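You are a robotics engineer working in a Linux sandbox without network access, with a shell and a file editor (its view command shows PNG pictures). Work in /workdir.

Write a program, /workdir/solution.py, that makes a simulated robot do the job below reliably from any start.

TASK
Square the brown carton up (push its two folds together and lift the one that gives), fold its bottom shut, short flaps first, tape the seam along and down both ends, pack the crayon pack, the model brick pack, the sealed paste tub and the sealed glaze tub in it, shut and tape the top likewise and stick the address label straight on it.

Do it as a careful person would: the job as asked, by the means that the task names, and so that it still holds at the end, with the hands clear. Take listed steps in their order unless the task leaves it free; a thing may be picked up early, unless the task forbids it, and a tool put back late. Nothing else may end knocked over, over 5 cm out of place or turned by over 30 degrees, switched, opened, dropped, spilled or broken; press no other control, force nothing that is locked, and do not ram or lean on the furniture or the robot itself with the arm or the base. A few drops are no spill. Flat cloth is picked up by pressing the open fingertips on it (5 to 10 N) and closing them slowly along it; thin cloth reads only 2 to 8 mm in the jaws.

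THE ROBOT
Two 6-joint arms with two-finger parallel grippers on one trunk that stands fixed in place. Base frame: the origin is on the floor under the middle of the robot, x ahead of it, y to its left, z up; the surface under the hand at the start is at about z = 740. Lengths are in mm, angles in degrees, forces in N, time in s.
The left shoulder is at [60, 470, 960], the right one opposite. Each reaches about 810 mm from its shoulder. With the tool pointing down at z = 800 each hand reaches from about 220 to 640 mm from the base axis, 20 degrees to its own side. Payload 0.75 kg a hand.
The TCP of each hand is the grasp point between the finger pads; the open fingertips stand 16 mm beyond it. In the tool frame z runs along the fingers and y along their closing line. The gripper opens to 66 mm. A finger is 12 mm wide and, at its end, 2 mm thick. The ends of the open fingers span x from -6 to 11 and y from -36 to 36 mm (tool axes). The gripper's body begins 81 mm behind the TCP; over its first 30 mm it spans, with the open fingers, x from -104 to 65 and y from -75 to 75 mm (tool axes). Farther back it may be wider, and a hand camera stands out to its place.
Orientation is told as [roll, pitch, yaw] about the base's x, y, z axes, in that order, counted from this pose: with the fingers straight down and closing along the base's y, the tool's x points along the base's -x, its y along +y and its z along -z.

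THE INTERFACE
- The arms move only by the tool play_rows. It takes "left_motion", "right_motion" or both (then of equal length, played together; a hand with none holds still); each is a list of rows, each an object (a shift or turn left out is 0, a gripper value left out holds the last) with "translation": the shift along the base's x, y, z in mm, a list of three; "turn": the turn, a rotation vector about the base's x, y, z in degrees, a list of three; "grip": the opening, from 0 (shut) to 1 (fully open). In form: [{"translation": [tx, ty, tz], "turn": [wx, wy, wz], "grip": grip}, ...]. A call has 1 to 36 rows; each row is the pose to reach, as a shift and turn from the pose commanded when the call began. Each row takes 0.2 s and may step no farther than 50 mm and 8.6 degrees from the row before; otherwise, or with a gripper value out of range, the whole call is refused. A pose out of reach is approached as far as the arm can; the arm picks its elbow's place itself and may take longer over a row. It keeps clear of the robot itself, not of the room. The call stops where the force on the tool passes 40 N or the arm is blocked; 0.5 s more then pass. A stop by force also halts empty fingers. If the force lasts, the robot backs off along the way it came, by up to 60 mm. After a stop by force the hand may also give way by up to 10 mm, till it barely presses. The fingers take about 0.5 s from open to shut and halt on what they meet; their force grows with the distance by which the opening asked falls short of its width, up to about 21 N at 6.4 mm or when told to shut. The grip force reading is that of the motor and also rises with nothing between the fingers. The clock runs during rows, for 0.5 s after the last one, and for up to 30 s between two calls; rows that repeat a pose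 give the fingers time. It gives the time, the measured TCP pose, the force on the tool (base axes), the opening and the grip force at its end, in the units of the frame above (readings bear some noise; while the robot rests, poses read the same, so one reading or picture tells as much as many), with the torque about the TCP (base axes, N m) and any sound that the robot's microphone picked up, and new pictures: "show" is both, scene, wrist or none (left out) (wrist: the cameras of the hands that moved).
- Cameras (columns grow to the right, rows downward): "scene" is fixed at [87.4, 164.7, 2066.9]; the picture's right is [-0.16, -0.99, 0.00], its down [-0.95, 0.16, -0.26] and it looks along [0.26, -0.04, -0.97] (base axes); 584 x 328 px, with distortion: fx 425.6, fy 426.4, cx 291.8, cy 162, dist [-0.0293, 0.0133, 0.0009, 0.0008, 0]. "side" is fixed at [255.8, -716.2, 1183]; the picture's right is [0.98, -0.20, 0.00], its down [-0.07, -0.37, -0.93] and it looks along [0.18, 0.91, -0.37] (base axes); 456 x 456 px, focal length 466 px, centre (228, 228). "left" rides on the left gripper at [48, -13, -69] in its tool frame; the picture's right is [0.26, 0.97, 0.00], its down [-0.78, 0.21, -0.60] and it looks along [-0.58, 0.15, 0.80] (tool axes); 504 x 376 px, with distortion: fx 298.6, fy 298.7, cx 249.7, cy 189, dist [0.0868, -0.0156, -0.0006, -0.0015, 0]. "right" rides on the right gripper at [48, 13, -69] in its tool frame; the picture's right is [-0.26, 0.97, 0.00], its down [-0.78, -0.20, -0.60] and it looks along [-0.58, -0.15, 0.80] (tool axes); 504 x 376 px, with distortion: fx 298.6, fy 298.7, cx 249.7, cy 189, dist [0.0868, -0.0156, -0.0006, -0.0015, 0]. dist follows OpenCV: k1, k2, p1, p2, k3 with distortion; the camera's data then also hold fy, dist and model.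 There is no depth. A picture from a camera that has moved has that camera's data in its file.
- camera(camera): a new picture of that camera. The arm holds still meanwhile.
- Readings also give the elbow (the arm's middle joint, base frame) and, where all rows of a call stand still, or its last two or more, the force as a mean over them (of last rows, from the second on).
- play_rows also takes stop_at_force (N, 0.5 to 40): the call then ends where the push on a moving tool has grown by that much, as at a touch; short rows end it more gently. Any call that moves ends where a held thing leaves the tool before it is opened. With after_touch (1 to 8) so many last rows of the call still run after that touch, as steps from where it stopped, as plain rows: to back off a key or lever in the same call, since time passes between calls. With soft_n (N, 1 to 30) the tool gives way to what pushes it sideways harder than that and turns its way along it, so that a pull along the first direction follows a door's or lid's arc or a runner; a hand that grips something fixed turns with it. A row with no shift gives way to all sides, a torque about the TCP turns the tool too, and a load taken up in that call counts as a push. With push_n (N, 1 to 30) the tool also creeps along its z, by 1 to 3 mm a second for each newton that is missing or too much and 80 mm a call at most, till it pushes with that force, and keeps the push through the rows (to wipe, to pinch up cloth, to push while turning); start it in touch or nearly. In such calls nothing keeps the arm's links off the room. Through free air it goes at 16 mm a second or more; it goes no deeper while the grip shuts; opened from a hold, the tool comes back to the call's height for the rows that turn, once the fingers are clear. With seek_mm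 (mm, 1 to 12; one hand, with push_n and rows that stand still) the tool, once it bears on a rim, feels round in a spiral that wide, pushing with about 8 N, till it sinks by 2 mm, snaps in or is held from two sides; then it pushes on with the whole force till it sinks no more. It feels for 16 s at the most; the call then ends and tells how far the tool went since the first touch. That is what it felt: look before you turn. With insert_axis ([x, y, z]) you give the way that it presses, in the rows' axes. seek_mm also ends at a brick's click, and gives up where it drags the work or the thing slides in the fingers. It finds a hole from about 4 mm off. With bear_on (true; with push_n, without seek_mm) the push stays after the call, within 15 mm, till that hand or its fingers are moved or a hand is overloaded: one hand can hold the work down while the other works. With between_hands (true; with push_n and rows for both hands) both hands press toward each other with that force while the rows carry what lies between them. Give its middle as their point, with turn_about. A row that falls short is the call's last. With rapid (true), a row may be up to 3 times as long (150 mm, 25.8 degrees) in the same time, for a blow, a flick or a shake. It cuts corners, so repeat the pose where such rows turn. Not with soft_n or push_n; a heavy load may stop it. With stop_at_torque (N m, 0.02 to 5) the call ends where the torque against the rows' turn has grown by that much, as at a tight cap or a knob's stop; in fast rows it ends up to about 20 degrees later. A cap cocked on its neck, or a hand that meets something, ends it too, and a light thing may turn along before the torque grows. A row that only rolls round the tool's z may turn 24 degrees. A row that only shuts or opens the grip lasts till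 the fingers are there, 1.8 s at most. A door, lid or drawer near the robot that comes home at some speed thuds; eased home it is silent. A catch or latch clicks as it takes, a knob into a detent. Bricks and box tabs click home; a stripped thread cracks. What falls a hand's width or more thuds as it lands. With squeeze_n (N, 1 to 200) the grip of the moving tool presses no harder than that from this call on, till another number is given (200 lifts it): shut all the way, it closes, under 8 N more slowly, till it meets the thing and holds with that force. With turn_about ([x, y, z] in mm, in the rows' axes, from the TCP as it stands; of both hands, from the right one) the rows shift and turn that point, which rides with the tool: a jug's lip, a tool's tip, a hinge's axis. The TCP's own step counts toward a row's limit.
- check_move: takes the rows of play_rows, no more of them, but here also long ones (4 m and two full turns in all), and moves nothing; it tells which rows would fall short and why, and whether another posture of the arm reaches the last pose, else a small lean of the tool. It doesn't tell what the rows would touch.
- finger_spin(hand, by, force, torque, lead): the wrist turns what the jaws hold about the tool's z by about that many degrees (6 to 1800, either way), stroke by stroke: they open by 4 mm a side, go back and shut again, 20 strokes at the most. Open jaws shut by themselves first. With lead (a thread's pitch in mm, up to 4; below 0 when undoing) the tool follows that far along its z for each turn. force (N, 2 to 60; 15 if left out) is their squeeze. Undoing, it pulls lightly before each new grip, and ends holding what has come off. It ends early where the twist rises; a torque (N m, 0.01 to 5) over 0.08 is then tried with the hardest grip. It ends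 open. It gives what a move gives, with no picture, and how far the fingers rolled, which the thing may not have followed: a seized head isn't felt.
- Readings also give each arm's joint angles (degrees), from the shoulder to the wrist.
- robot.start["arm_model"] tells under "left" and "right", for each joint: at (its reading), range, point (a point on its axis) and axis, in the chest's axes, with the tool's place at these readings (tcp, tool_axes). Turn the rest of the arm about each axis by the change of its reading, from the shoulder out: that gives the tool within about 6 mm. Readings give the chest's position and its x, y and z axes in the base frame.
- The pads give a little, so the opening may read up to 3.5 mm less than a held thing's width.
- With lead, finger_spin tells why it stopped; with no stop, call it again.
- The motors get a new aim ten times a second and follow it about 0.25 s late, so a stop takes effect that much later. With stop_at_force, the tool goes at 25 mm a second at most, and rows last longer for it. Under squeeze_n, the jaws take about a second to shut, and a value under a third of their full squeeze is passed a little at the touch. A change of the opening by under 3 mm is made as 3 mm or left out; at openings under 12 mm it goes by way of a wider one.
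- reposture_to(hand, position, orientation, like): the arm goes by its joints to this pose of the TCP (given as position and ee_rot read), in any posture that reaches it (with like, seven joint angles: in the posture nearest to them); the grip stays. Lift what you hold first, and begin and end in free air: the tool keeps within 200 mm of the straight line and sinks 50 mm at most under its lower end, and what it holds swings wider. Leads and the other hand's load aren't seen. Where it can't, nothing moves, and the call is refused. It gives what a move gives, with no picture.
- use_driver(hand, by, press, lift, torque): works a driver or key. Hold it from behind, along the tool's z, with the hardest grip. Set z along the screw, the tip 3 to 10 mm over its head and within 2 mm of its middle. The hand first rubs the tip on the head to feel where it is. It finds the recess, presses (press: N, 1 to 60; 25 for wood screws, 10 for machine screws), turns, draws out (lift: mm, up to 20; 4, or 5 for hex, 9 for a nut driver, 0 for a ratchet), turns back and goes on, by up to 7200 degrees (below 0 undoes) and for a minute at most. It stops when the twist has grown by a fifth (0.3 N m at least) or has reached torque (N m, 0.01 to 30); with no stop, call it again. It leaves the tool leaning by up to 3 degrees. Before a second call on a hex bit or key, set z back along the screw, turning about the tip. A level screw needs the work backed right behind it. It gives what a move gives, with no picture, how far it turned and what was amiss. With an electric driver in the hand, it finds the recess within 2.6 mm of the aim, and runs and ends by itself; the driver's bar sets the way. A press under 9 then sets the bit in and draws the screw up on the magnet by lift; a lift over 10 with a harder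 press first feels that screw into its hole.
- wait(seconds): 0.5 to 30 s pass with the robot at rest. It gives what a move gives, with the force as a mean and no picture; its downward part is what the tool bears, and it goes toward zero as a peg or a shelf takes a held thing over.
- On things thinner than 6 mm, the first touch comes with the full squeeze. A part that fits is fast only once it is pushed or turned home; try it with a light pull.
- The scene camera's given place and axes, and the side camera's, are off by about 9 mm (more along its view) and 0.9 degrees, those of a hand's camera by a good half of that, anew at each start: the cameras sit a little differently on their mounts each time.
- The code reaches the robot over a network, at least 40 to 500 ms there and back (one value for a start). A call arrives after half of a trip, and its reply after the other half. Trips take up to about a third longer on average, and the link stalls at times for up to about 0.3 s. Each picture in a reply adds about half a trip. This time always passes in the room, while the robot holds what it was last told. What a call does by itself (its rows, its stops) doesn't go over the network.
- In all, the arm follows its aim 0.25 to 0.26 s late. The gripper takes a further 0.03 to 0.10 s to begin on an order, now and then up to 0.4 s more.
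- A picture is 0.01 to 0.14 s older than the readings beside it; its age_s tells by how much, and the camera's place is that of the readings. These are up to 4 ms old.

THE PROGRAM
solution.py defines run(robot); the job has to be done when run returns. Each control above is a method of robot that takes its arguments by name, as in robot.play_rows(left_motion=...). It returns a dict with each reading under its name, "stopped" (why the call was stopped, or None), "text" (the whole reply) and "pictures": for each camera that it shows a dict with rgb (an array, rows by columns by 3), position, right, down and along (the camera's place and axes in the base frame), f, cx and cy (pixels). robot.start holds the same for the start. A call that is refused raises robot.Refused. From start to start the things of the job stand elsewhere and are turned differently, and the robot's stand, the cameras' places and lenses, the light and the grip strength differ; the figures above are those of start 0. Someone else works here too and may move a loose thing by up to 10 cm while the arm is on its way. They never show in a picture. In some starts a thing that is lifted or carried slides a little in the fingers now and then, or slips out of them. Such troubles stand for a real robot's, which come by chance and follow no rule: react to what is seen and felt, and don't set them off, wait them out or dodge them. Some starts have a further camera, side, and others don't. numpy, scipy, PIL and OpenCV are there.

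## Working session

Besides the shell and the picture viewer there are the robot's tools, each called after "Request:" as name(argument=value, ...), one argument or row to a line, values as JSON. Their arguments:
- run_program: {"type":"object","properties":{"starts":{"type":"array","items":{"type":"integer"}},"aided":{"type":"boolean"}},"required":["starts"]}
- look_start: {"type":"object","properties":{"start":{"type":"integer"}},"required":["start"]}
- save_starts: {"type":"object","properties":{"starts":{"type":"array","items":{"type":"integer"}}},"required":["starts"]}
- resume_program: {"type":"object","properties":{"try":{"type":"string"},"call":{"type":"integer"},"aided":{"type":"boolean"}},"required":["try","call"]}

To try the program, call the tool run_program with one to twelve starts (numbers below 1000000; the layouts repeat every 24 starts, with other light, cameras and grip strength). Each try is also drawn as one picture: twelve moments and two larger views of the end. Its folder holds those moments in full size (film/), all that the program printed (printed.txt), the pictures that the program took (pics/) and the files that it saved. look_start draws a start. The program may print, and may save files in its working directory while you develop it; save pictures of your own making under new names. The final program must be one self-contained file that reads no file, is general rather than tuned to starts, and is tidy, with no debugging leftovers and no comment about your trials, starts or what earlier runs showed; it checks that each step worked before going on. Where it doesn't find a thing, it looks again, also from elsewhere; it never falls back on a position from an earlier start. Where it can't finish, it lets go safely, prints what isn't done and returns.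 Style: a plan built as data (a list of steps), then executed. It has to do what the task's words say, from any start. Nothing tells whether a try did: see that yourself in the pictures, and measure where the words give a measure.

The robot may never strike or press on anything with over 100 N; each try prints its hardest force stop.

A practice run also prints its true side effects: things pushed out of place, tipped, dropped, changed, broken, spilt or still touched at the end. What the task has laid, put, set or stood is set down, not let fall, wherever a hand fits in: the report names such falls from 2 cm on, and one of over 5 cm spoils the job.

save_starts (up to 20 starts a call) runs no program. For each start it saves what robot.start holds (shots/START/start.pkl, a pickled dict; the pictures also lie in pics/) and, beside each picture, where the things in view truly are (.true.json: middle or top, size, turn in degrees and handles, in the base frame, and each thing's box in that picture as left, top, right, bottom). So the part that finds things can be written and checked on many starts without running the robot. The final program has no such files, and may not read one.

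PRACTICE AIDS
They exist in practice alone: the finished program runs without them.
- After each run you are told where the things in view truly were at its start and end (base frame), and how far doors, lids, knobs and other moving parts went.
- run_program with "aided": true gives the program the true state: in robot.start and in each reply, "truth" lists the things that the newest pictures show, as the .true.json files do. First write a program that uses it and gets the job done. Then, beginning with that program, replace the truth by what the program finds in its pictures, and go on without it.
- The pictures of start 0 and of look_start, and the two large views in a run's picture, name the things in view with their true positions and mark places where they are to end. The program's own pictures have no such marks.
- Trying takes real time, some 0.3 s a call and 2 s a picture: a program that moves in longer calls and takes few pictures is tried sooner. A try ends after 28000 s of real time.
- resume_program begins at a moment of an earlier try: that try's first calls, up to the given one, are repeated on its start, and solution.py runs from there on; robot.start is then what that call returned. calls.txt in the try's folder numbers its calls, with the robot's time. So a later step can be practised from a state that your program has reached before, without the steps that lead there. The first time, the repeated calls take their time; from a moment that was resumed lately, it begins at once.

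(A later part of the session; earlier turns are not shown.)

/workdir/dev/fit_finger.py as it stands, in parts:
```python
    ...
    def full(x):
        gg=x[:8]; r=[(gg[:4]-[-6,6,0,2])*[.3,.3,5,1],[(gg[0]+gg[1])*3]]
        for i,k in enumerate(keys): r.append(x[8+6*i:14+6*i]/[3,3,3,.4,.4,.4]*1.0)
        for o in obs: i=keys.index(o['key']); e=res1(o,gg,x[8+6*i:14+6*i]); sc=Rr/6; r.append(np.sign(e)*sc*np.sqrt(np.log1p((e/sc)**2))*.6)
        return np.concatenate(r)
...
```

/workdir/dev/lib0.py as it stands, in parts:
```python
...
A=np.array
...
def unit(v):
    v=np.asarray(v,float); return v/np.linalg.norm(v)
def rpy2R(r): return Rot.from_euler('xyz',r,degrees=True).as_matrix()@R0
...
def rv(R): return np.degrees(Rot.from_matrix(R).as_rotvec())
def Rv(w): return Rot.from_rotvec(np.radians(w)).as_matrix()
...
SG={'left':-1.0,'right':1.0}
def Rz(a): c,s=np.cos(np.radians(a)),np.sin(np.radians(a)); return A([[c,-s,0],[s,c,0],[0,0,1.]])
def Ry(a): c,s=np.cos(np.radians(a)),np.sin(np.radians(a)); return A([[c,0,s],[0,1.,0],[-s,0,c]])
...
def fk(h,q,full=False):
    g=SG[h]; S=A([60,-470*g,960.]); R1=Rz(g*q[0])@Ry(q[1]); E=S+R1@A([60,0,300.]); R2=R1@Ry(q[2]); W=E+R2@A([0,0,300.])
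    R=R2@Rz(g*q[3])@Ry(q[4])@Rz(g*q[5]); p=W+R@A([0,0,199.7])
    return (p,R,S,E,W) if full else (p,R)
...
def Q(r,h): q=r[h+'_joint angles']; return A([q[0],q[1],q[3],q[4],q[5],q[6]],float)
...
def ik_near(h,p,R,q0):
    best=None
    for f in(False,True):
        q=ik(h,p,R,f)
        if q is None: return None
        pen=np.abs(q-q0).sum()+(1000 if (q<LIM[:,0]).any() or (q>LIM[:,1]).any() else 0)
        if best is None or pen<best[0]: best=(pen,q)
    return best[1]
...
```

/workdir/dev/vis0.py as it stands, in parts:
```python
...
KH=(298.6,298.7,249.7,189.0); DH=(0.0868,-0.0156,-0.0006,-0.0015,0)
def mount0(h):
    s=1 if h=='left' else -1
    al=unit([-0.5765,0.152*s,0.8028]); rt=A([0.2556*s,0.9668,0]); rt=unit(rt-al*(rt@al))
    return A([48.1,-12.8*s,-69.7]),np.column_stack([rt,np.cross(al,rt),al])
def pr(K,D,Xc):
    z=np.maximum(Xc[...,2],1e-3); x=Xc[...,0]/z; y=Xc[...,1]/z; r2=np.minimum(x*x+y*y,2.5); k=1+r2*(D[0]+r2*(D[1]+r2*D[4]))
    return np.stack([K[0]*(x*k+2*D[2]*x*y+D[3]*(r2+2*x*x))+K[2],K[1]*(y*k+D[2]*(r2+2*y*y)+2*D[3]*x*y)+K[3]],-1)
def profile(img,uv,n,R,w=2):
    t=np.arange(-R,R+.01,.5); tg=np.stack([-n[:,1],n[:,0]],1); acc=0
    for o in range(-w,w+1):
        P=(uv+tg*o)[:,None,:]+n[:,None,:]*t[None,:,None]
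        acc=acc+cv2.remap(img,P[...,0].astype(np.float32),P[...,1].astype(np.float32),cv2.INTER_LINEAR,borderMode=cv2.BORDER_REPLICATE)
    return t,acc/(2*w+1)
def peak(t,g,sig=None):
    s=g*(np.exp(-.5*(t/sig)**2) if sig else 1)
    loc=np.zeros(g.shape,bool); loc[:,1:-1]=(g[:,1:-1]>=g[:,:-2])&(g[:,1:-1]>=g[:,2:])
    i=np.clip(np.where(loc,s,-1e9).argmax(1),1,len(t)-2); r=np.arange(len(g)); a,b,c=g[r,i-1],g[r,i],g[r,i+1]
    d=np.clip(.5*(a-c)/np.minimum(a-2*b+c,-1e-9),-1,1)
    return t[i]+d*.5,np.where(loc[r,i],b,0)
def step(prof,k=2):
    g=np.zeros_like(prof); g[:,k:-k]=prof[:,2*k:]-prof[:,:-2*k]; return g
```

View /workdir/m.png

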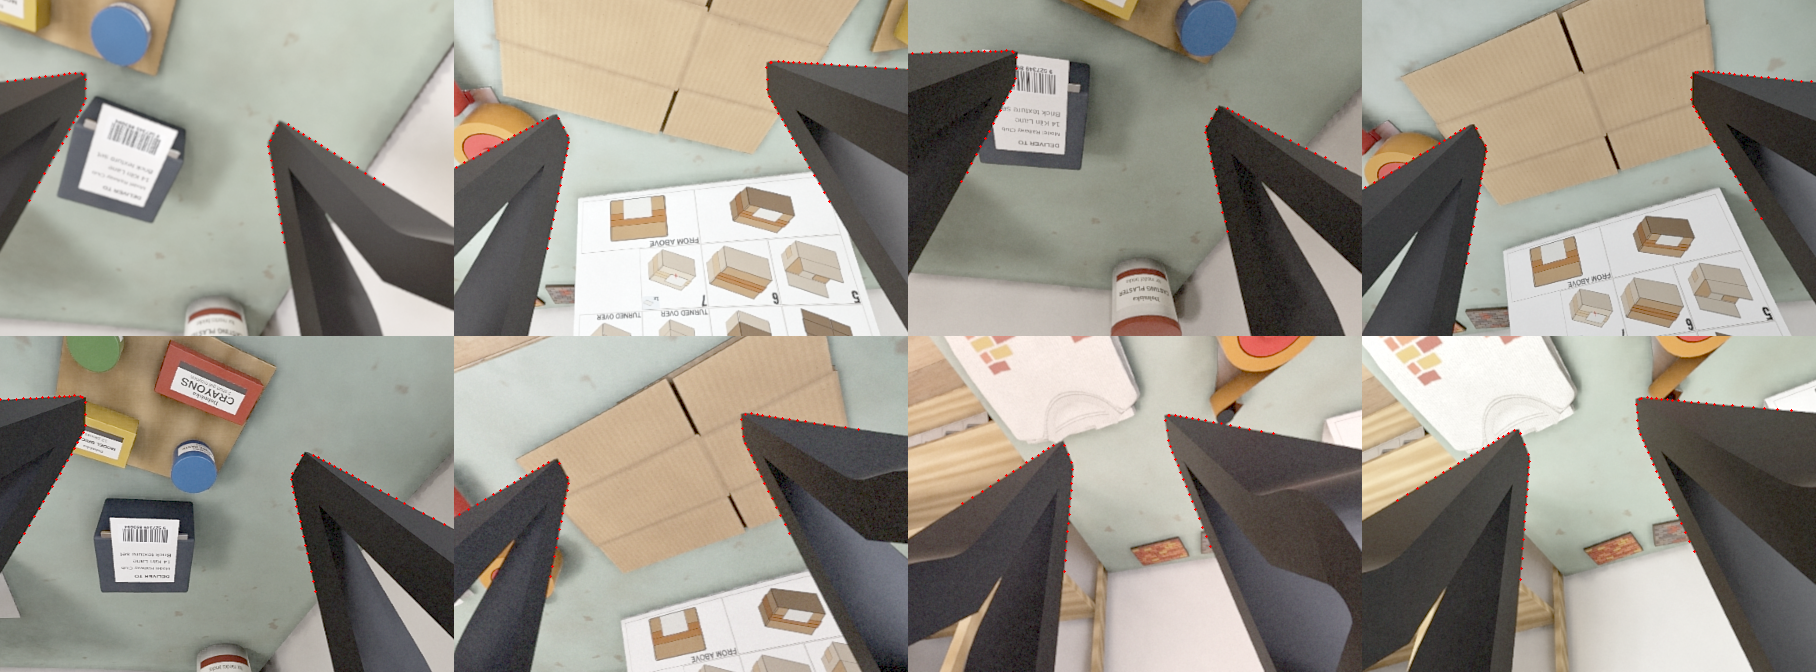

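```bash
cd /workdir; cat > dev/fit_flat.py <<'E'
import sys,pickle; sys.path.insert(0,'/workdir/dev')
from vis0 import *
np.set_printoptions(suppress=True,linewidth=200,precision=2)
gf,M=pickle.load(open('tmp/finger.pkl','rb'))
# flat carton, frame: origin at the middle of the walls on the table; u along x (toward top flaps), v along y
def model(g):
    lf,sf,yr,yrw,ys0,ys1,yl,ylw,cl,cs,yc=g
    zt=12.5; zl=lambda y:12.5-(y-25)/150*5.2
    S=[]
    for s in(-1,1):
        S+=[([s*lf,-185+4,zt],[s*lf,20,zt],[s,0,0],0),([s*56,yr,zt],[s*(lf-4),yr,zt],[0,-1,0],0),
            ([s*56,yl,zl(185)],[s*(sf-4),yl,zl(185)],[0,1,0],0),
            ([s*cl,-175,zt],[s*cl,20,zt],[s,0,0],1),([s*cs,50,zl(50)],[s*cs,175,zl(175)],[s,0,0],1),
            ([s*58,ys0,zt],[s*(sf-6),ys0,zt],[0,1,0],2),([s*58,ys1,zt],[s*(sf-6),ys1,zt],[0,-1,0],2)]
    S+=[([-44,yrw,zt],[44,yrw,zt],[0,-1,0],0),([-44,ylw,zl(185)],[44,ylw,zl(185)],[0,1,0],0),([-40,yc,zt],[40,yc,zt],[0,1,0],1)]
    return S
g=A([126.5,123,-182,-185,32,38,182,185,50.5,47,35.])
idx=[]
for i,(a,b,n,k) in enumerate(model(g)):
    L=np.linalg.norm(A(a)-A(b))
    for u in np.linspace(0,1,int(L/7)): idx.append((i,u))
idx=A(idx); I=idx[:,0].astype(int); U=idx[:,1:2]
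def mp(g):
    S=model(g); a=A([s[0] for s in S],float)[I]; b=A([s[1] for s in S],float)[I]
    return a+(b-a)*U+[395,-85,740],(b-a)/np.linalg.norm(b-a,axis=1)[:,None],A([s[2] for s in S],float)[I],A([s[3] for s in S])[I]
obs=[]
for s in(22,23):
    D=pickle.load(open(f'runs/007_start{s}/cal.pkl','rb'))['data']
    for h in('left','right'):
        v=[d for d in D if d['kind']=='view' and d['h']==h]
        mx=np.percentile(A([d['pic']['rgb'].max(2) for d in v]),80,axis=0); mask=cv2.dilate((mx<85).astype(np.uint8),np.ones((9,9)))
        for d in v:
            p=A(d['r'][h+'_position']); R=rpy2R(d['r'][h+'_ee_rot']); m=M[(s,h)]; pm,Rm=mount0(h)
            rgb=cv2.GaussianBlur(d['pic']['rgb'].astype(np.float32),(0,0),.7)
            obs.append(dict(s=s,h=h,d=d,p=p,R=R,pm=pm+m[:3],Rm=Rv(m[3:])@Rm,mask=mask,rg=rgb[...,0]-rgb[...,1],lum=rgb[...,0].copy(),x=np.zeros(6)))
def uvs(o,x,P):
    R=o['R']@Rv(x[3:]); return pr(KH,DH,((P-o['p']-o['R']@x[:3])@R-o['pm'])@o['Rm'])
def match(o,Rr):
    P,T,N,k=mp(g); uv=uvs(o,o['x'],P); tg=uvs(o,o['x'],P+T)-uv; n=tg[:,::-1]*[1,-1]; n/=np.linalg.norm(n,axis=1)[:,None]; n*=np.sign(((uvs(o,o['x'],P+N)-uv)*n).sum(1))[:,None]
    t,pf=profile(o['rg'],uv,n,Rr); d,st=peak(t,-step(pf,3),Rr); ok=(k==0)&(st>12)
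    if Rr<7:
        t,pl=profile(o['lum'],uv,n,Rr+4,4); v=np.zeros_like(pl); v[:,8:-8]=(pl[:,16:]+pl[:,:-16])/2-pl[:,8:-8]; d1,s1=peak(t,v,Rr)
        d=np.where(k==1,d1,d); ok|=(k==1)&(s1>4)
        d2,s2=peak(t,-step(pl,2),Rr); d=np.where(k==2,d2,d); ok|=(k==2)&(s2>25)
    q=uv+n*d[:,None]; ok&=(q[:,0]>3)&(q[:,0]<500)&(q[:,1]>3)&(q[:,1]<372); qi=np.clip(q,0,[503,375]).astype(int); ok&=o['mask'][qi[:,1],qi[:,0]]==0
    o['ok']=ok; o['q']=q[ok]; o['n']=n[ok]
def res(o,x,P): return ((uvs(o,x,P[o['ok']])-o['q'])*o['n']).sum(1)
def solve(o,Rr):
    P=mp(g)[0]; r=least_squares(lambda x:np.concatenate([res(o,x,P),x/[20,20,20,6,6,6]*Rr/8]),o['x'],loss='cauchy',f_scale=Rr/8); o['x']=r.x; o['J']=r.jac
for o in obs:
    for Rr in(50,35,20,12,6,4): match(o,Rr); solve(o,Rr)
for it in range(6):
    g0=g.copy()
    r=least_squares(lambda gg:np.concatenate([res(o,o['x'],mp(gg)[0]) for o in obs]+[[(gg[3]+gg[7])*30,(gg[7]-gg[3]-371)*10,(gg[10]-35)*3]]),g,loss='cauchy',f_scale=.5); g=r.x
    for o in obs: match(o,4); solve(o,4)
    print(g,np.median(np.abs(r.fun)))
for o in obs:
    o['rms']=np.median(np.abs(res(o,o['x'],mp(g)[0]))); o['cov']=np.linalg.inv(o['J'].T@o['J'])*.25
pickle.dump([{k:o[k] for k in('s','h','p','R','x','cov','rms','q','n','ok','pm','Rm')}|{'r':o['d']['r'],'qc':o['d']['qc'],'qprev':o['d']['qprev'],'P':mp(g)[0][o['ok']]} for o in obs],open('tmp/poses.pkl','wb'))
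for o in obs[26:44]: print(o['s'],o['h'][0],o['x'],np.sqrt(np.diag(o['cov']))[[0,2,3]],o['ok'].sum(),round(o['rms'],2),Q(o['d']['r'],o['h']).round())
tiles=[]
for o in obs[27:31]:
    im=cv2.resize(o['d']['pic']['rgb'],None,fx=1.5,fy=1.5)
    for u in uvs(o,o['x'],mp(g)[0])[o['ok']]: cv2.circle(im,tuple(np.round(u*1.5+.25).astype(int)),1,(0,0,255),-1)
    tiles.append(im)
cv2.imwrite('m.png',np.vstack([np.hstack(tiles[:2]),np.hstack(tiles[2:4])])[:,:,::-1])
E
time python3 dev/fit_flat.py
```

```text
[ 126.49   91.25 -181.92 -185.27   32.05   37.66  181.93  185.16   50.63   46.77   35.73] 0.15981521507558516
[ 126.48   70.71 -181.87 -185.43   32.06   37.64  181.88  185.24   50.64   46.72   35.76] 0.1553584295665427
[ 126.48   50.88 -181.84 -185.52   32.08   37.63  181.83  185.28   50.65   46.72   35.76] 0.15049208993100405
[ 126.47  -53.17 -181.84 -185.58   32.01   37.68  181.63  185.24   50.64   46.72   35.66] 0.15670624083418425
[ 126.46  -39.56 -181.83 -185.61   31.99   37.53  184.04  185.16   50.64   46.69   35.69] 0.15555749294105578
[ 126.44  -10.51 -181.84 -185.63   31.93   37.48  184.67  184.87   50.63   46.68   35.64] 0.14701649438224773
22 r [ 8.27 -3.46  5.4   1.72  4.21 -3.59] [0.34 0.46 0.08] 189 0.09 [  1.  18. 111.  43.  89. -51.]
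22 r [ 4.47  1.98  3.57 -2.79 -0.09 -5.45] [0.56 0.54 0.14] 198 0.13 [  41.   16.   76.   -5.   68. -166.]
22 r [-2.58  0.5   8.14 -0.67 -3.35 -5.03] [0.6  0.42 0.12] 203 0.16 [ 32.  27.  64.  31.  71. 125.]
22 r [ 0.36 -7.19 -2.77  3.71  1.35 -4.03] [0.6 0.4 0.1] 147 0.16 [ 61.  29.  78. -17.  95. -11.]
22 r [ 1.08  0.93  2.57  0.56 -2.19 -6.91] [0.22 0.26 0.09] 156 0.16 [ 63.   7. 110.  -7.  42.  90.]
22 r [ 2.44 -5.81  1.18  1.81  3.59 -3.47] [0.35 0.43 0.17] 192 0.15 [ 29.  18.  81.  14. 100. -43.]
22 r [-5.39 -0.04  7.54  2.81 -2.6  -2.75] [0.51 0.3  0.07] 160 0.15 [ 32.  50.  42.  43. 104.  70.]
22 r [-8.78 -8.23 12.42  2.63 -3.88 -4.26] [0.3  0.26 0.05] 197 0.13 [ -3.  22. 116.  83.  74.  72.]
22 r [-4.11 -7.5   6.4   0.49 -2.38 -7.23] [0.28 0.28 0.07] 166 0.13 [ 23.   4. 131.  80.  24. 114.]
22 r [-0.91 -3.66  5.55  3.78 -1.17 -4.68] [0.45 0.22 0.07] 154 0.23 [35. 25. 81. 28. 78. 38.]
22 r [ 0.44  2.23  5.85 -3.19  0.2  -6.26] [0.46 0.89 0.08] 128 0.15 [  28.   21.   92.   27.   56. -155.]
22 r [-3.53 -7.59  0.55  3.03 -0.03 -5.94] [0.7  0.61 0.1 ] 189 0.09 [ 70. -18. 127. -24.  63.   8.]
22 r [ 2.96 -1.04  0.66 -0.97  3.48 -3.04] [0.33 0.46 0.07] 179 0.16 [ 33.  51.  36.  -4. 107. -96.]
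22 r [ 6.3  -2.92  6.01  2.67  3.37 -4.75] [0.43 0.4  0.07] 180 0.16 [ 17.  10. 113.  43.  73. -33.]
22 r [ 3.01 -6.1  -2.92  2.56  2.83 -3.4 ] [0.56 0.33 0.11] 177 0.18 [ 55.  32.  67. -13. 104. -38.]
22 r [ 6.37 -0.74  6.57 -0.44  4.17 -3.55] [0.1  0.16 0.08] 164 0.12 [ 14.  41.  74.  32.  93. -80.]
22 r [11.21 -9.45  7.13  3.84  1.94 -5.14] [0.23 0.26 0.05] 166 0.15 [ 16.  13. 139.  94.  60. -16.]
22 r [  0.18 -14.4    8.67   4.28  -0.58  -5.15] [0.66 0.32 0.08] 191 0.12 [  7.  -9. 143.  94.  63.  25.]
real	0m15.753s
user	0m20.475s
sys	0m0.252s
```

View /workdir/m.png

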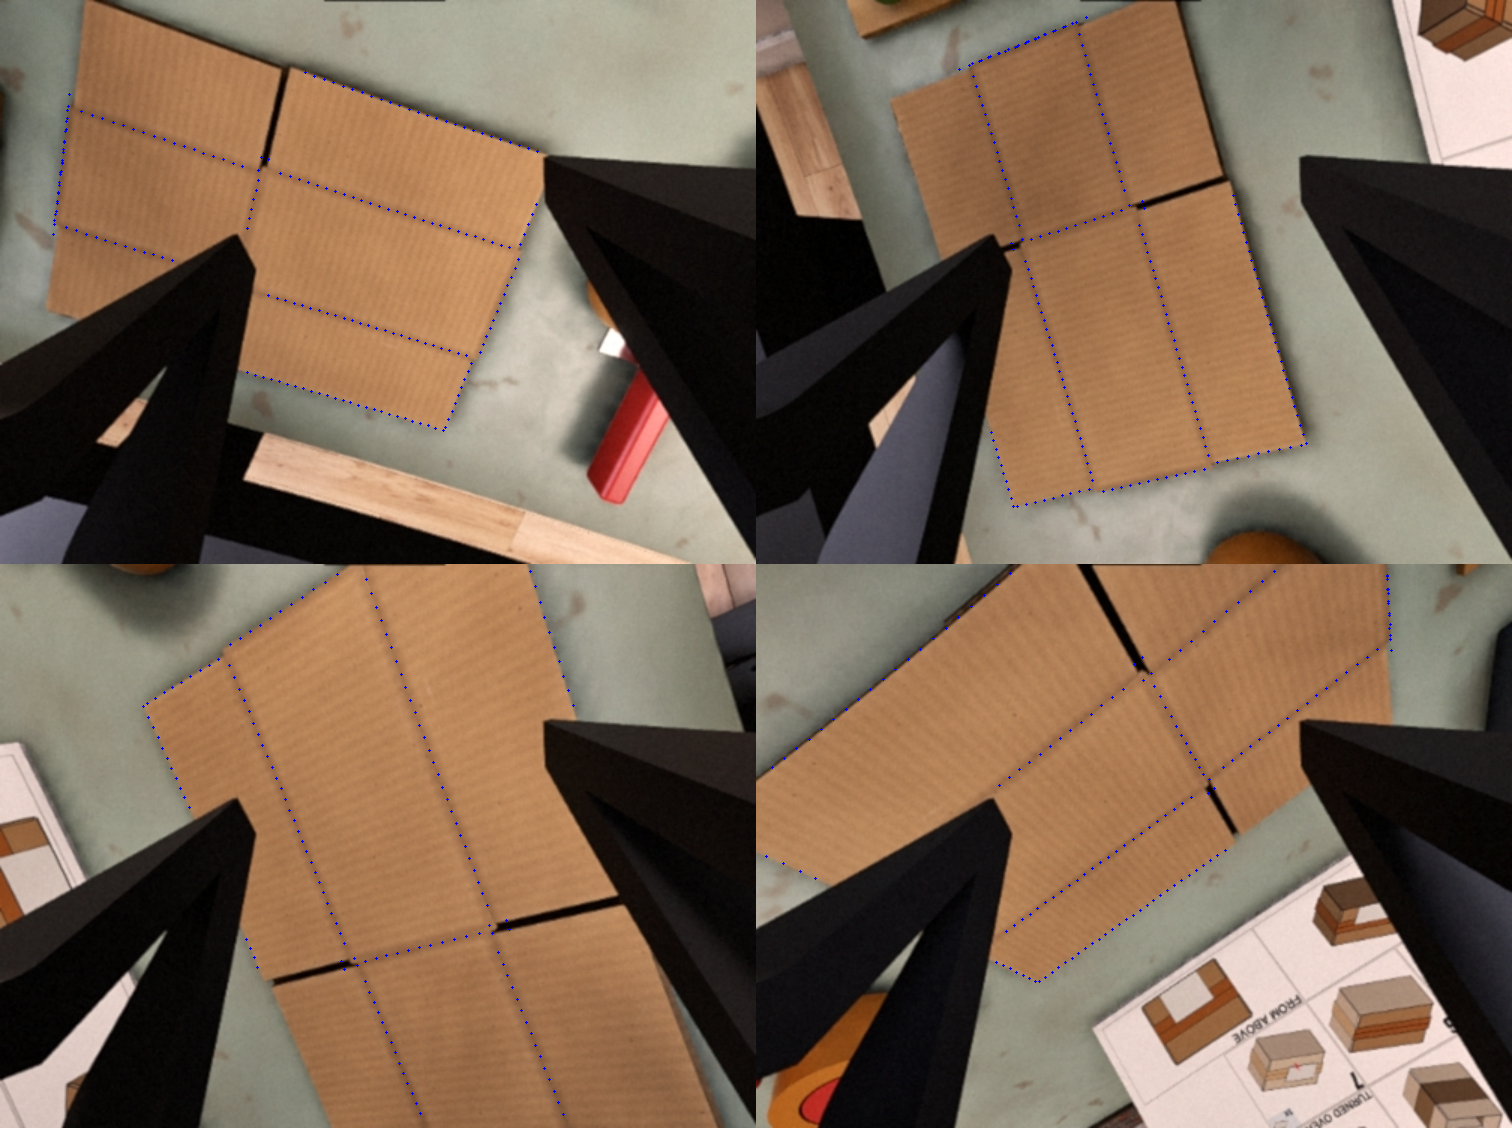

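```bash
cd /workdir; sed -i 's/    zt=12.5; zl/    sf=122.5; zt=12.5; zl/; s/for o in obs\[26:44\]: print/for o in obs[:0]: print/' dev/fit_flat.py; python3 dev/fit_flat.py | tail -1; cat > dev/an_err.py <<'E'
import sys,pickle; sys.path.insert(0,'/workdir/dev')
from vis0 import *
np.set_printoptions(suppress=True,linewidth=200,precision=2)
O=pickle.load(open('tmp/poses.pkl','rb'))
O=[o for o in O if o['rms']<.3 and o['ok'].sum()>100]
print(len(O))
for o in O:
    h=o['h']; q=ik_near(h,o['p'],o['R'],Q(o['r'],h)); o['qr']=q
    pt=o['p']+o['R']@(o['x'][:3]+Rv(o['x'][3:])@A([-3.4,0,0])); Rt=o['R']@Rv(o['x'][3:]); o['pt']=pt;o['Rt']=Rt
    qt=ik_near(h,pt,Rt,q); o['dq']=qt-q if qt is not None else np.full(6,np.nan)
pickle.dump(O,open('tmp/poses2.pkl','wb'))
for s in(22,23):
  for h in('left','right'):
    v=[o for o in O if o['s']==s and o['h']==h]; d=A([o['dq'] for o in v]); print(s,h,len(v),np.nanmean(d,0),np.nanstd(d,0), A([o['pt']-o['p'] for o in v]).mean(0),A([o['pt']-o['p'] for o in v]).std(0))
for o in [o for o in O if o['s']==22 and o['h']=='right']: print(o['dq'],np.sign(o['qc']-o['qprev']).astype(int),o['qr'].round(),(o['pt']-o['p']).round(1))
E
python3 dev/an_err.py
```

```text
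[ 126.45  540.72 -181.84 -185.61   32.07   37.67  181.91  185.32   50.64   46.7    35.77] 0.1589411706868113
104
22 left 26 [ 0.17 -1.7   3.21  3.13 -4.92  0.39] [0.29 0.86 1.76 1.12 1.13 1.59] [-2.19 -4.62  1.83] [6.98 5.94 3.94]
22 right 26 [ 1.33  0.96 -1.09 -3.52  0.56 -2.98] [0.37 0.48 0.82 0.28 0.6  0.54] [-2.    2.23 -4.91] [5.95 3.22 4.39]
23 left 26 [-0.09  0.47 -0.57  0.48  0.21  3.58] [0.19 0.3  0.51 0.97 0.56 0.95] [ 0.98 -1.82 -0.88] [1.05 1.06 1.11]
23 right 26 [-0.53  0.31 -0.22  1.27  0.4  -1.33] [0.23 0.37 0.48 0.36 0.34 0.44] [ 1.99 -0.5   0.5 ] [1.83 1.39 1.28]
[ 1.72  0.49 -0.67 -3.35  0.26 -2.49] [ 1  1  1  1 -1 -1] [  1.  18. 111.  43.  89. -51.] [-6.3 -0.1 -6.3]
[ 1.22  0.57 -0.36 -3.69  0.45 -3.  ] [ 1 -1 -1 -1 -1 -1] [  41.   16.   76.   -5.   68. -166.] [ 1.5 -0.1 -1.9]
[ 1.16  0.9  -0.95 -3.79  0.72 -2.92] [-1  1 -1  1  1  1] [ 32.  27.  64.  31.  71. 125.] [-0.7  0.4 -9.4]
[ 0.88  0.97 -1.26 -3.61  0.84 -3.7 ] [ 1  1  1 -1  1 -1] [ 61.  29.  78. -17.  95. -11.] [7.  1.4 2.6]
[ 0.82  0.79 -0.77 -3.57  0.67 -3.48] [ 1 -1  1  1 -1  1] [ 63.   7. 110.  -7.  42.  91.] [ 3.3  1.3 -1.1]
[ 1.53  1.11 -1.34 -3.58  0.81 -2.62] [-1  1 -1  1  1 -1] [ 29.  18.  81.  14.  99. -43.] [ 2.5 -0.7 -3.7]
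[ 0.98  2.63 -4.14 -3.11  2.18 -1.92] [ 1  1 -1  1  1  1] [ 32.  49.  42.  43. 104.  70.] [  0.9   0.3 -11.2]
[ 1.82  0.46 -0.36 -3.35 -0.11 -3.14] [-1 -1  1  1 -1  1] [ -3.  22. 117.  83.  73.  72.] [-12.   10.8  -9.3]
[ 1.54  0.76 -0.7  -4.09  0.22 -2.49] [ 1 -1  1 -1 -1  1] [ 23.   4. 131.  80.  24. 114.] [-7.   8.4 -5.4]
[ 1.03  1.46 -1.95 -3.68  1.41 -2.83] [ 1  1 -1 -1  1 -1] [35. 25. 81. 28. 78. 39.] [ 1.9 -1.7 -7.1]
[ 1.38  0.62 -0.65 -3.83  0.57 -2.86] [-1 -1  1 -1 -1 -1] [  28.   21.   92.   27.   56. -155.] [-3.1  0.6 -6.2]
[ 0.84  1.2  -0.56 -3.79 -0.06 -3.21] [ 1 -1  1 -1  1  1] [ 70. -18. 128. -24.  63.   8.] [8.2 3.7 2. ]
[ 1.38  0.78 -1.11 -3.55  0.84 -2.79] [-1  1 -1  1  1 -1] [ 33.  51.  36.  -4. 107. -96.] [-0.1  1.  -0.5]
[ 1.67  0.82 -1.   -3.64  0.38 -2.49] [-1 -1  1  1 -1  1] [ 17.  10. 113.  43.  73. -33.] [-4.2 -0.4 -7.1]
[ 0.99  1.22 -1.68 -3.55  1.13 -3.49] [ 1  1 -1 -1  1 -1] [ 55.  32.  67. -13. 104. -38.] [5.6 1.3 1.8]
[ 1.52  0.53 -0.76 -3.4   0.44 -2.53] [-1  1  1  1 -1 -1] [ 14.  41.  75.  32.  93. -81.] [-3.9  0.1 -6.2]
[ 1.51  0.6  -0.87 -3.62  0.11 -2.7 ] [ 1 -1  1  1 -1  1] [ 16.  13. 139.  94.  60. -16.] [-12.    5.9  -5.2]
[ 1.86  1.32 -0.47 -2.82 -0.08 -4.15] [-1 -1  1 -1  1  1] [  7.  -9. 144.  95.  63.  25.] [-10.    8.8 -10.9]
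[ 1.25  0.86 -0.69 -3.9   0.47 -2.84] [ 1  1 -1 -1 -1  1] [ 30.   7. 115.  55.  24. 125.] [-5.5  6.4 -6.9]
[ 1.63  0.44 -0.88 -3.3   0.18 -2.35] [-1  1 -1  1  1 -1] [  9.  39.  91.  57. 110.   2.] [-7.7  2.2 -7.3]
[ 1.43  0.58 -0.5  -3.67  0.07 -3.06] [ 1 -1  1  1 -1  1] [ 18.  26. 101.  68.  59.  79.] [-10.1   4.4 -10.1]
[ 1.5   0.88 -1.06 -3.74  0.42 -2.66] [ 1 -1 -1 -1  1 -1] [ 24.  18. 101.  38.  73. -18.] [-2.7 -0.9 -7.6]
[ 0.59  1.95 -2.96 -3.18  1.95 -3.84] [ 1  1 -1 -1  1  1] [ 60.  32.  46. -12.  87. 164.] [ 5.8  0.  -0.4]
[ 0.76  0.94 -1.18 -3.29  0.66 -3.85] [ 1 -1  1 -1 -1 -1] [ 63.  22.  78. -29.  85. -87.] [5.8 2.7 4.3]
[ 1.48  0.74 -1.11 -3.32  0.69 -2.49] [-1  1 -1  1  1  1] [ 18.  48.  56.  21. 109. -74.] [-1.3  0.7 -4.5]
[ 2.02  1.28 -0.48 -3.02 -0.57 -3.66] [-1 -1  1  1 -1  1] [ 14. -16. 147.  68.  61.  10.] [ -7.9   1.5 -10.1]
```

```bash
cd /workdir; cat > dev/an_err2.py <<'E'
import sys,pickle; sys.path.insert(0,'/workdir/dev')
from vis0 import *
np.set_printoptions(suppress=True,linewidth=200,precision=2)
O=pickle.load(open('tmp/poses2.pkl','rb'))
def grav(h,q):
    """lever terms (m) of gravity at each joint"""
    g=SG[h]; p,R,S,E,W=fk(h,q,True); R1=Rz(g*q[0]); R2=R1@Ry(q[1]+q[2]); ax=[g*Z,R1[:,1],R1[:,1],g*R2[:,2],(R2@Rz(g*q[3]))[:,1],g*R[:,2]]; pt=[S,S,E,W,W,W]
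    ms=[(0.8,S+(E-S)*.65,1),(.75,E+(W-E)*.55,2),(.7,W+R@A([-15,0,70]),5)]
    return A([sum(m*9.81*np.cross(c-pt[j],-Z)@ax[j]/1000 for m,c,k in ms if k>=j) for j in range(6)])
for o in O: o['tg']=grav(o['h'],o['qr']); o['sg']=np.sign(o['qc']-o['qprev']); o['L']=np.linalg.cholesky(np.linalg.inv(o['cov']+np.diag([.2,.2,.2,.02,.02,.02])**2))
groups={'off':(6,3),'base':(3,5),'tilt':(2,.5),'mrot':(3,.3),'tool':(3,3),'flex':(6,.5),'back':(6,.5),'backg':(6,.5),'len':(2,2),'gain':(6,1),'sin':(6,1),'cos':(6,1)}
def run(use,verbose=False):
    tot=[]
    for s in(22,23):
      for h in('left','right'):
        v=[o for o in O if o['s']==s and o['h']==h]
        def un(x):
            d={k:np.zeros(n) for k,(n,_) in groups.items()}; i=0
            for k in use: n=groups[k][0]; d[k]=x[i:i+n]; i+=n
            return d
        def err(x,o):
            d=un(x); q=o['qr']; qq=q+d['off']+d['flex']*o['tg']+d['back']*o['sg']+d['backg']*np.tanh(o['tg']/.05)+d['gain']*q/100+d['sin']*np.sin(np.radians(q))+d['cos']*np.cos(np.radians(q))
            p,R,S,E,W=fk(h,qq,True); p=p+unit(E-S)*d['len'][0]+unit(W-E)*d['len'][1]; T=Rv([*d['tilt'],0]); p=S+T@(p-S)+d['base']; R=T@R; p=p+R@(d['tool']+[3.4,0,0])
            pc=p+R@o['pm']; R=R@Rv(d['mrot']); p=pc-R@o['pm']
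            return np.concatenate([o['R'].T@(p-o['p']),rv(o['R'].T@R)])-o['x']
        sd=np.concatenate([np.full(*groups[k]) for k in use])
        r=least_squares(lambda x:np.concatenate([err(x,o)@o['L'] for o in v]+[x/sd]),np.zeros(len(sd)))
        e=A([err(r.x,o) for o in v]); tot.append((2*r.cost/len(v)/6,*e.std(0)))
        if verbose: d=un(r.x); print(s,h,{k:d[k].round(2).tolist() for k in use})
    print(use,A(tot).mean(0),A(tot)[:,0])
if __name__=='__main__':
  b=['off','mrot','tool']
  run(b)
  for k in('base','tilt','flex','back','backg','len','gain'): run(b+[k])
  run(b+['base','flex'],True)
  run(b+['base','flex','back','backg','len','tilt'],True)
E
python3 dev/an_err2.py
```

```text
['off', 'mrot', 'tool'] [16.27  1.75  1.6   1.18  0.25  0.32  0.18] [47.29  9.98  5.26  2.55]
['off', 'mrot', 'tool', 'base'] [2.79 0.84 0.8  0.65 0.15 0.17 0.09] [3.43 2.38 3.11 2.23]
['off', 'mrot', 'tool', 'tilt'] [12.87  1.51  1.37  1.07  0.22  0.27  0.13] [39.42  8.76  1.75  1.55]
['off', 'mrot', 'tool', 'flex'] [10.78  1.56  1.42  1.08  0.24  0.29  0.16] [30.02  6.06  4.72  2.32]
['off', 'mrot', 'tool', 'back'] [13.53  1.66  1.48  1.11  0.25  0.31  0.19] [38.7   8.06  4.89  2.45]
['off', 'mrot', 'tool', 'backg'] [13.91  1.69  1.53  1.19  0.25  0.31  0.15] [39.4   9.01  4.76  2.49]
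['off', 'mrot', 'tool', 'len'] [5.46 1.12 1.   0.85 0.19 0.23 0.13] [10.36  4.    5.09  2.39]
['off', 'mrot', 'tool', 'gain'] [10.03  1.45  1.3   0.99  0.24  0.28  0.18] [26.95  6.02  4.63  2.5 ]
22 left {'off': [-0.42, 0.61, -0.61, 2.72, -3.66, 0.6], 'mrot': [-0.07, -0.02, -0.0], 'tool': [-1.19, -0.26, 1.46], 'base': [-11.36, 5.28, 1.25], 'flex': [0.0, -0.02, 0.0, 0.06, -0.12, -0.41]}
22 right {'off': [1.0, -0.02, -0.04, -3.63, 0.45, -3.21], 'mrot': [0.1, -0.06, -0.04], 'tool': [-1.34, 0.25, 1.31], 'base': [2.31, 3.89, 0.5], 'flex': [-0.0, 0.01, 0.08, 0.48, 0.31, 0.65]}
23 left {'off': [0.52, -0.04, -0.17, -0.13, 0.41, 4.43], 'mrot': [-0.22, -0.1, -0.04], 'tool': [-0.88, -0.54, 0.56], 'base': [4.1, 1.49, -2.1], 'flex': [-0.0, 0.01, -0.07, -0.23, -0.22, -0.32]}
23 right {'off': [-0.27, -0.1, 0.04, 0.99, 0.5, -0.86], 'mrot': [-0.08, 0.04, -0.01], 'tool': [-1.38, -0.05, 0.97], 'base': [1.06, -0.86, -0.96], 'flex': [0.0, 0.01, -0.08, 0.02, -0.03, 0.22]}
['off', 'mrot', 'tool', 'base', 'flex'] [2.42 0.81 0.75 0.62 0.14 0.17 0.08] [3.31 1.52 2.83 2.03]
22 left {'off': [-0.55, 0.31, -0.58, 2.65, -3.64, 0.47], 'mrot': [-0.13, -0.0, -0.0], 'tool': [-1.23, -0.13, 1.29], 'base': [-11.67, 3.98, 1.07], 'flex': [0.0, -0.03, 0.01, -0.09, -0.38, -0.39], 'back': [0.0, 0.02, 0.02, 0.01, -0.0, -0.01], 'backg': [-0.0, 0.01, -0.02, -0.0, 0.07, -0.01], 'len': [-0.06, -0.52], 'tilt': [0.13, 0.38]}
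22 right {'off': [0.97, -0.19, 0.02, -3.64, 0.49, -3.25], 'mrot': [0.11, -0.06, -0.04], 'tool': [-0.85, 0.27, -0.31], 'base': [3.23, 5.37, -0.27], 'flex': [-0.0, 0.01, 0.05, 0.2, 0.2, -0.33], 'back': [-0.01, 0.01, 0.01, 0.0, 0.01, -0.0], 'backg': [0.0, -0.01, 0.0, 0.0, -0.02, 0.07], 'len': [-1.31, -0.91], 'tilt': [-0.15, 0.12]}
23 left {'off': [0.19, -0.18, -0.45, -0.26, 0.35, 4.08], 'mrot': [-0.33, -0.02, -0.04], 'tool': [-0.9, -0.25, 0.14], 'base': [3.04, -1.63, -1.49], 'flex': [-0.0, 0.01, 0.08, 0.09, -0.1, 0.01], 'back': [-0.01, 0.0, 0.0, -0.01, -0.01, 0.01], 'backg': [0.0, -0.0, -0.01, -0.0, 0.04, -0.0], 'len': [-0.92, -0.6], 'tilt': [-0.23, 0.42]}
23 right {'off': [-0.4, -0.1, -0.1, 0.92, 0.44, -0.99], 'mrot': [-0.02, 0.09, -0.01], 'tool': [-1.06, 0.08, -0.31], 'base': [2.21, 1.18, -0.36], 'flex': [0.0, 0.01, -0.02, 0.17, 0.14, -0.15], 'back': [-0.0, 0.0, -0.0, -0.02, -0.01, 0.0], 'backg': [-0.0, -0.0, -0.0, -0.01, 0.01, 0.05], 'len': [-1.6, -1.29], 'tilt': [0.13, 0.21]}
['off', 'mrot', 'tool', 'base', 'flex', 'back', 'backg', 'len', 'tilt'] [1.43 0.57 0.46 0.46 0.09 0.12 0.07] [2.49 1.19 0.88 1.17]
```

```bash
cd /workdir; cat > dev/an_fric.py <<'E'
import sys,pickle; sys.path.insert(0,'/workdir/dev')
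from an_err2 import *
def jac(h,q):
    p,R=fk(h,q); J=[]
    for j in range(6):
        d=np.zeros(6); d[j]=.01; p2,R2=fk(h,q+d); J.append(np.concatenate([(p2-p)/1000/np.radians(.01),rv(R2@R.T)/.01]))
    return A(J).T
for s in(22,23):
  for h in('left','right'):
    v=[o for o in O if o['s']==s and o['h']==h]
    e=A([o['qr']-o['qc'] for o in v]); tg=A([o['tg'] for o in v]); sg=A([o['sg'] for o in v]); big=A([np.abs(o['qc']-o['qprev'])>4 for o in v])
    tau=A([jac(h,o['qr']).T@np.concatenate([o['r'][h+'_contact_force'],o['r'][h+'_ft_torque']]) for o in v])
    print(s,h)
    for j in range(6):
        m=big[:,j]; Xm=np.column_stack([tg[m,j],sg[m,j],sg[m,j]*np.abs(tg[m,j])]); c=np.linalg.lstsq(Xm,e[m,j],rcond=1e-3)[0]
        X2=np.column_stack([e[:,j],tg[:,j]]); c2=np.linalg.lstsq(X2,tau[:,j],rcond=1e-3)[0]
        print('  j',j,'e=[tg,sg,sg|tg|]',c.round(3),'res',(e[m,j]-Xm@c).std().round(2),'| tau=[e,tg]',c2.round(2),'res',(tau[:,j]-X2@c2).std().round(2),'tg',tg[:,j].min().round(1),tg[:,j].max().round(1))
E
python3 dev/an_fric.py
```

```text
22 left
  j 0 e=[tg,sg,sg|tg|] [ 0.   -0.11  0.  ] res 0.09 | tau=[e,tg] [-0.45  0.  ] res 0.94 tg 0.0 0.0
  j 1 e=[tg,sg,sg|tg|] [ 0.14 -0.65 -0.02] res 0.17 | tau=[e,tg] [0.89 0.03] res 0.91 tg 5.0 8.4
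  j 2 e=[tg,sg,sg|tg|] [ 0.21 -0.76  0.11] res 0.27 | tau=[e,tg] [ 3.83 -0.53] res 1.55 tg 2.7 3.4
  j 3 e=[tg,sg,sg|tg|] [ 1.03 -0.17  0.14] res 0.31 | tau=[e,tg] [-0.07 -0.18] res 0.22 tg -0.3 0.3
  j 4 e=[tg,sg,sg|tg|] [ 0.18 -0.13  0.28] res 0.21 | tau=[e,tg] [-3.16  3.9 ] res 1.74 tg -0.2 0.3
  j 5 e=[tg,sg,sg|tg|] [-0.42 -0.14 -1.94] res 0.31 | tau=[e,tg] [ 0.02 -0.22] res 0.05 tg -0.1 0.1
22 right
  j 0 e=[tg,sg,sg|tg|] [ 0.  -0.1  0. ] res 0.11 | tau=[e,tg] [-1.59  0.  ] res 0.92 tg 0.0 0.0
  j 1 e=[tg,sg,sg|tg|] [ 0.16 -0.42 -0.06] res 0.15 | tau=[e,tg] [ 0.74 -0.01] res 0.79 tg 2.1 8.4
  j 2 e=[tg,sg,sg|tg|] [ 0.15 -0.19 -0.06] res 0.2 | tau=[e,tg] [ 4.25 -0.61] res 1.26 tg 1.7 3.4
  j 3 e=[tg,sg,sg|tg|] [ 0.2  -0.27 -0.23] res 0.2 | tau=[e,tg] [ 0.02 -0.21] res 0.3 tg -0.3 0.2
  j 4 e=[tg,sg,sg|tg|] [ 0.65 -0.17 -0.04] res 0.15 | tau=[e,tg] [-2.47  1.89] res 1.61 tg -0.3 0.2
  j 5 e=[tg,sg,sg|tg|] [ 3.46 -0.22  1.03] res 0.21 | tau=[e,tg] [-0.01  0.05] res 0.05 tg -0.0 0.1
23 left
  j 0 e=[tg,sg,sg|tg|] [ 0.   -0.07  0.  ] res 0.11 | tau=[e,tg] [0.12 0.  ] res 1.16 tg 0.0 0.0
  j 1 e=[tg,sg,sg|tg|] [ 0.17 -0.17 -0.09] res 0.22 | tau=[e,tg] [0.5  0.07] res 1.15 tg 4.9 8.4
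  j 2 e=[tg,sg,sg|tg|] [ 0.12 -0.56  0.06] res 0.42 | tau=[e,tg] [ 3.41 -0.22] res 2.36 tg 2.7 3.4
  j 3 e=[tg,sg,sg|tg|] [ 1.04 -0.05 -0.35] res 0.23 | tau=[e,tg] [-0.34 -0.11] res 0.27 tg -0.4 0.3
  j 4 e=[tg,sg,sg|tg|] [ 0.47 -0.13 -0.07] res 0.3 | tau=[e,tg] [-0.08  3.59] res 2.2 tg -0.2 0.3
  j 5 e=[tg,sg,sg|tg|] [ 1.76 -0.19  1.14] res 0.24 | tau=[e,tg] [ 0.07 -0.45] res 0.05 tg -0.1 0.1
23 right
  j 0 e=[tg,sg,sg|tg|] [ 0.   -0.05  0.  ] res 0.14 | tau=[e,tg] [-0.31  0.  ] res 0.92 tg 0.0 0.0
  j 1 e=[tg,sg,sg|tg|] [ 0.17  0.07 -0.13] res 0.27 | tau=[e,tg] [0.53 0.04] res 0.81 tg 2.0 8.4
  j 2 e=[tg,sg,sg|tg|] [ 0.12  0.33 -0.22] res 0.37 | tau=[e,tg] [ 2.94 -0.29] res 1.69 tg 1.7 3.4
  j 3 e=[tg,sg,sg|tg|] [ 1.01 -0.14 -0.13] res 0.14 | tau=[e,tg] [-0.26  0.25] res 0.32 tg -0.3 0.2
  j 4 e=[tg,sg,sg|tg|] [ 0.75 -0.15 -0.63] res 0.25 | tau=[e,tg] [-1.58  0.35] res 1.6 tg -0.3 0.2
  j 5 e=[tg,sg,sg|tg|] [ 1.51 -0.13 -1.43] res 0.22 | tau=[e,tg] [-0.02  0.1 ] res 0.05 tg -0.0 0.1
```

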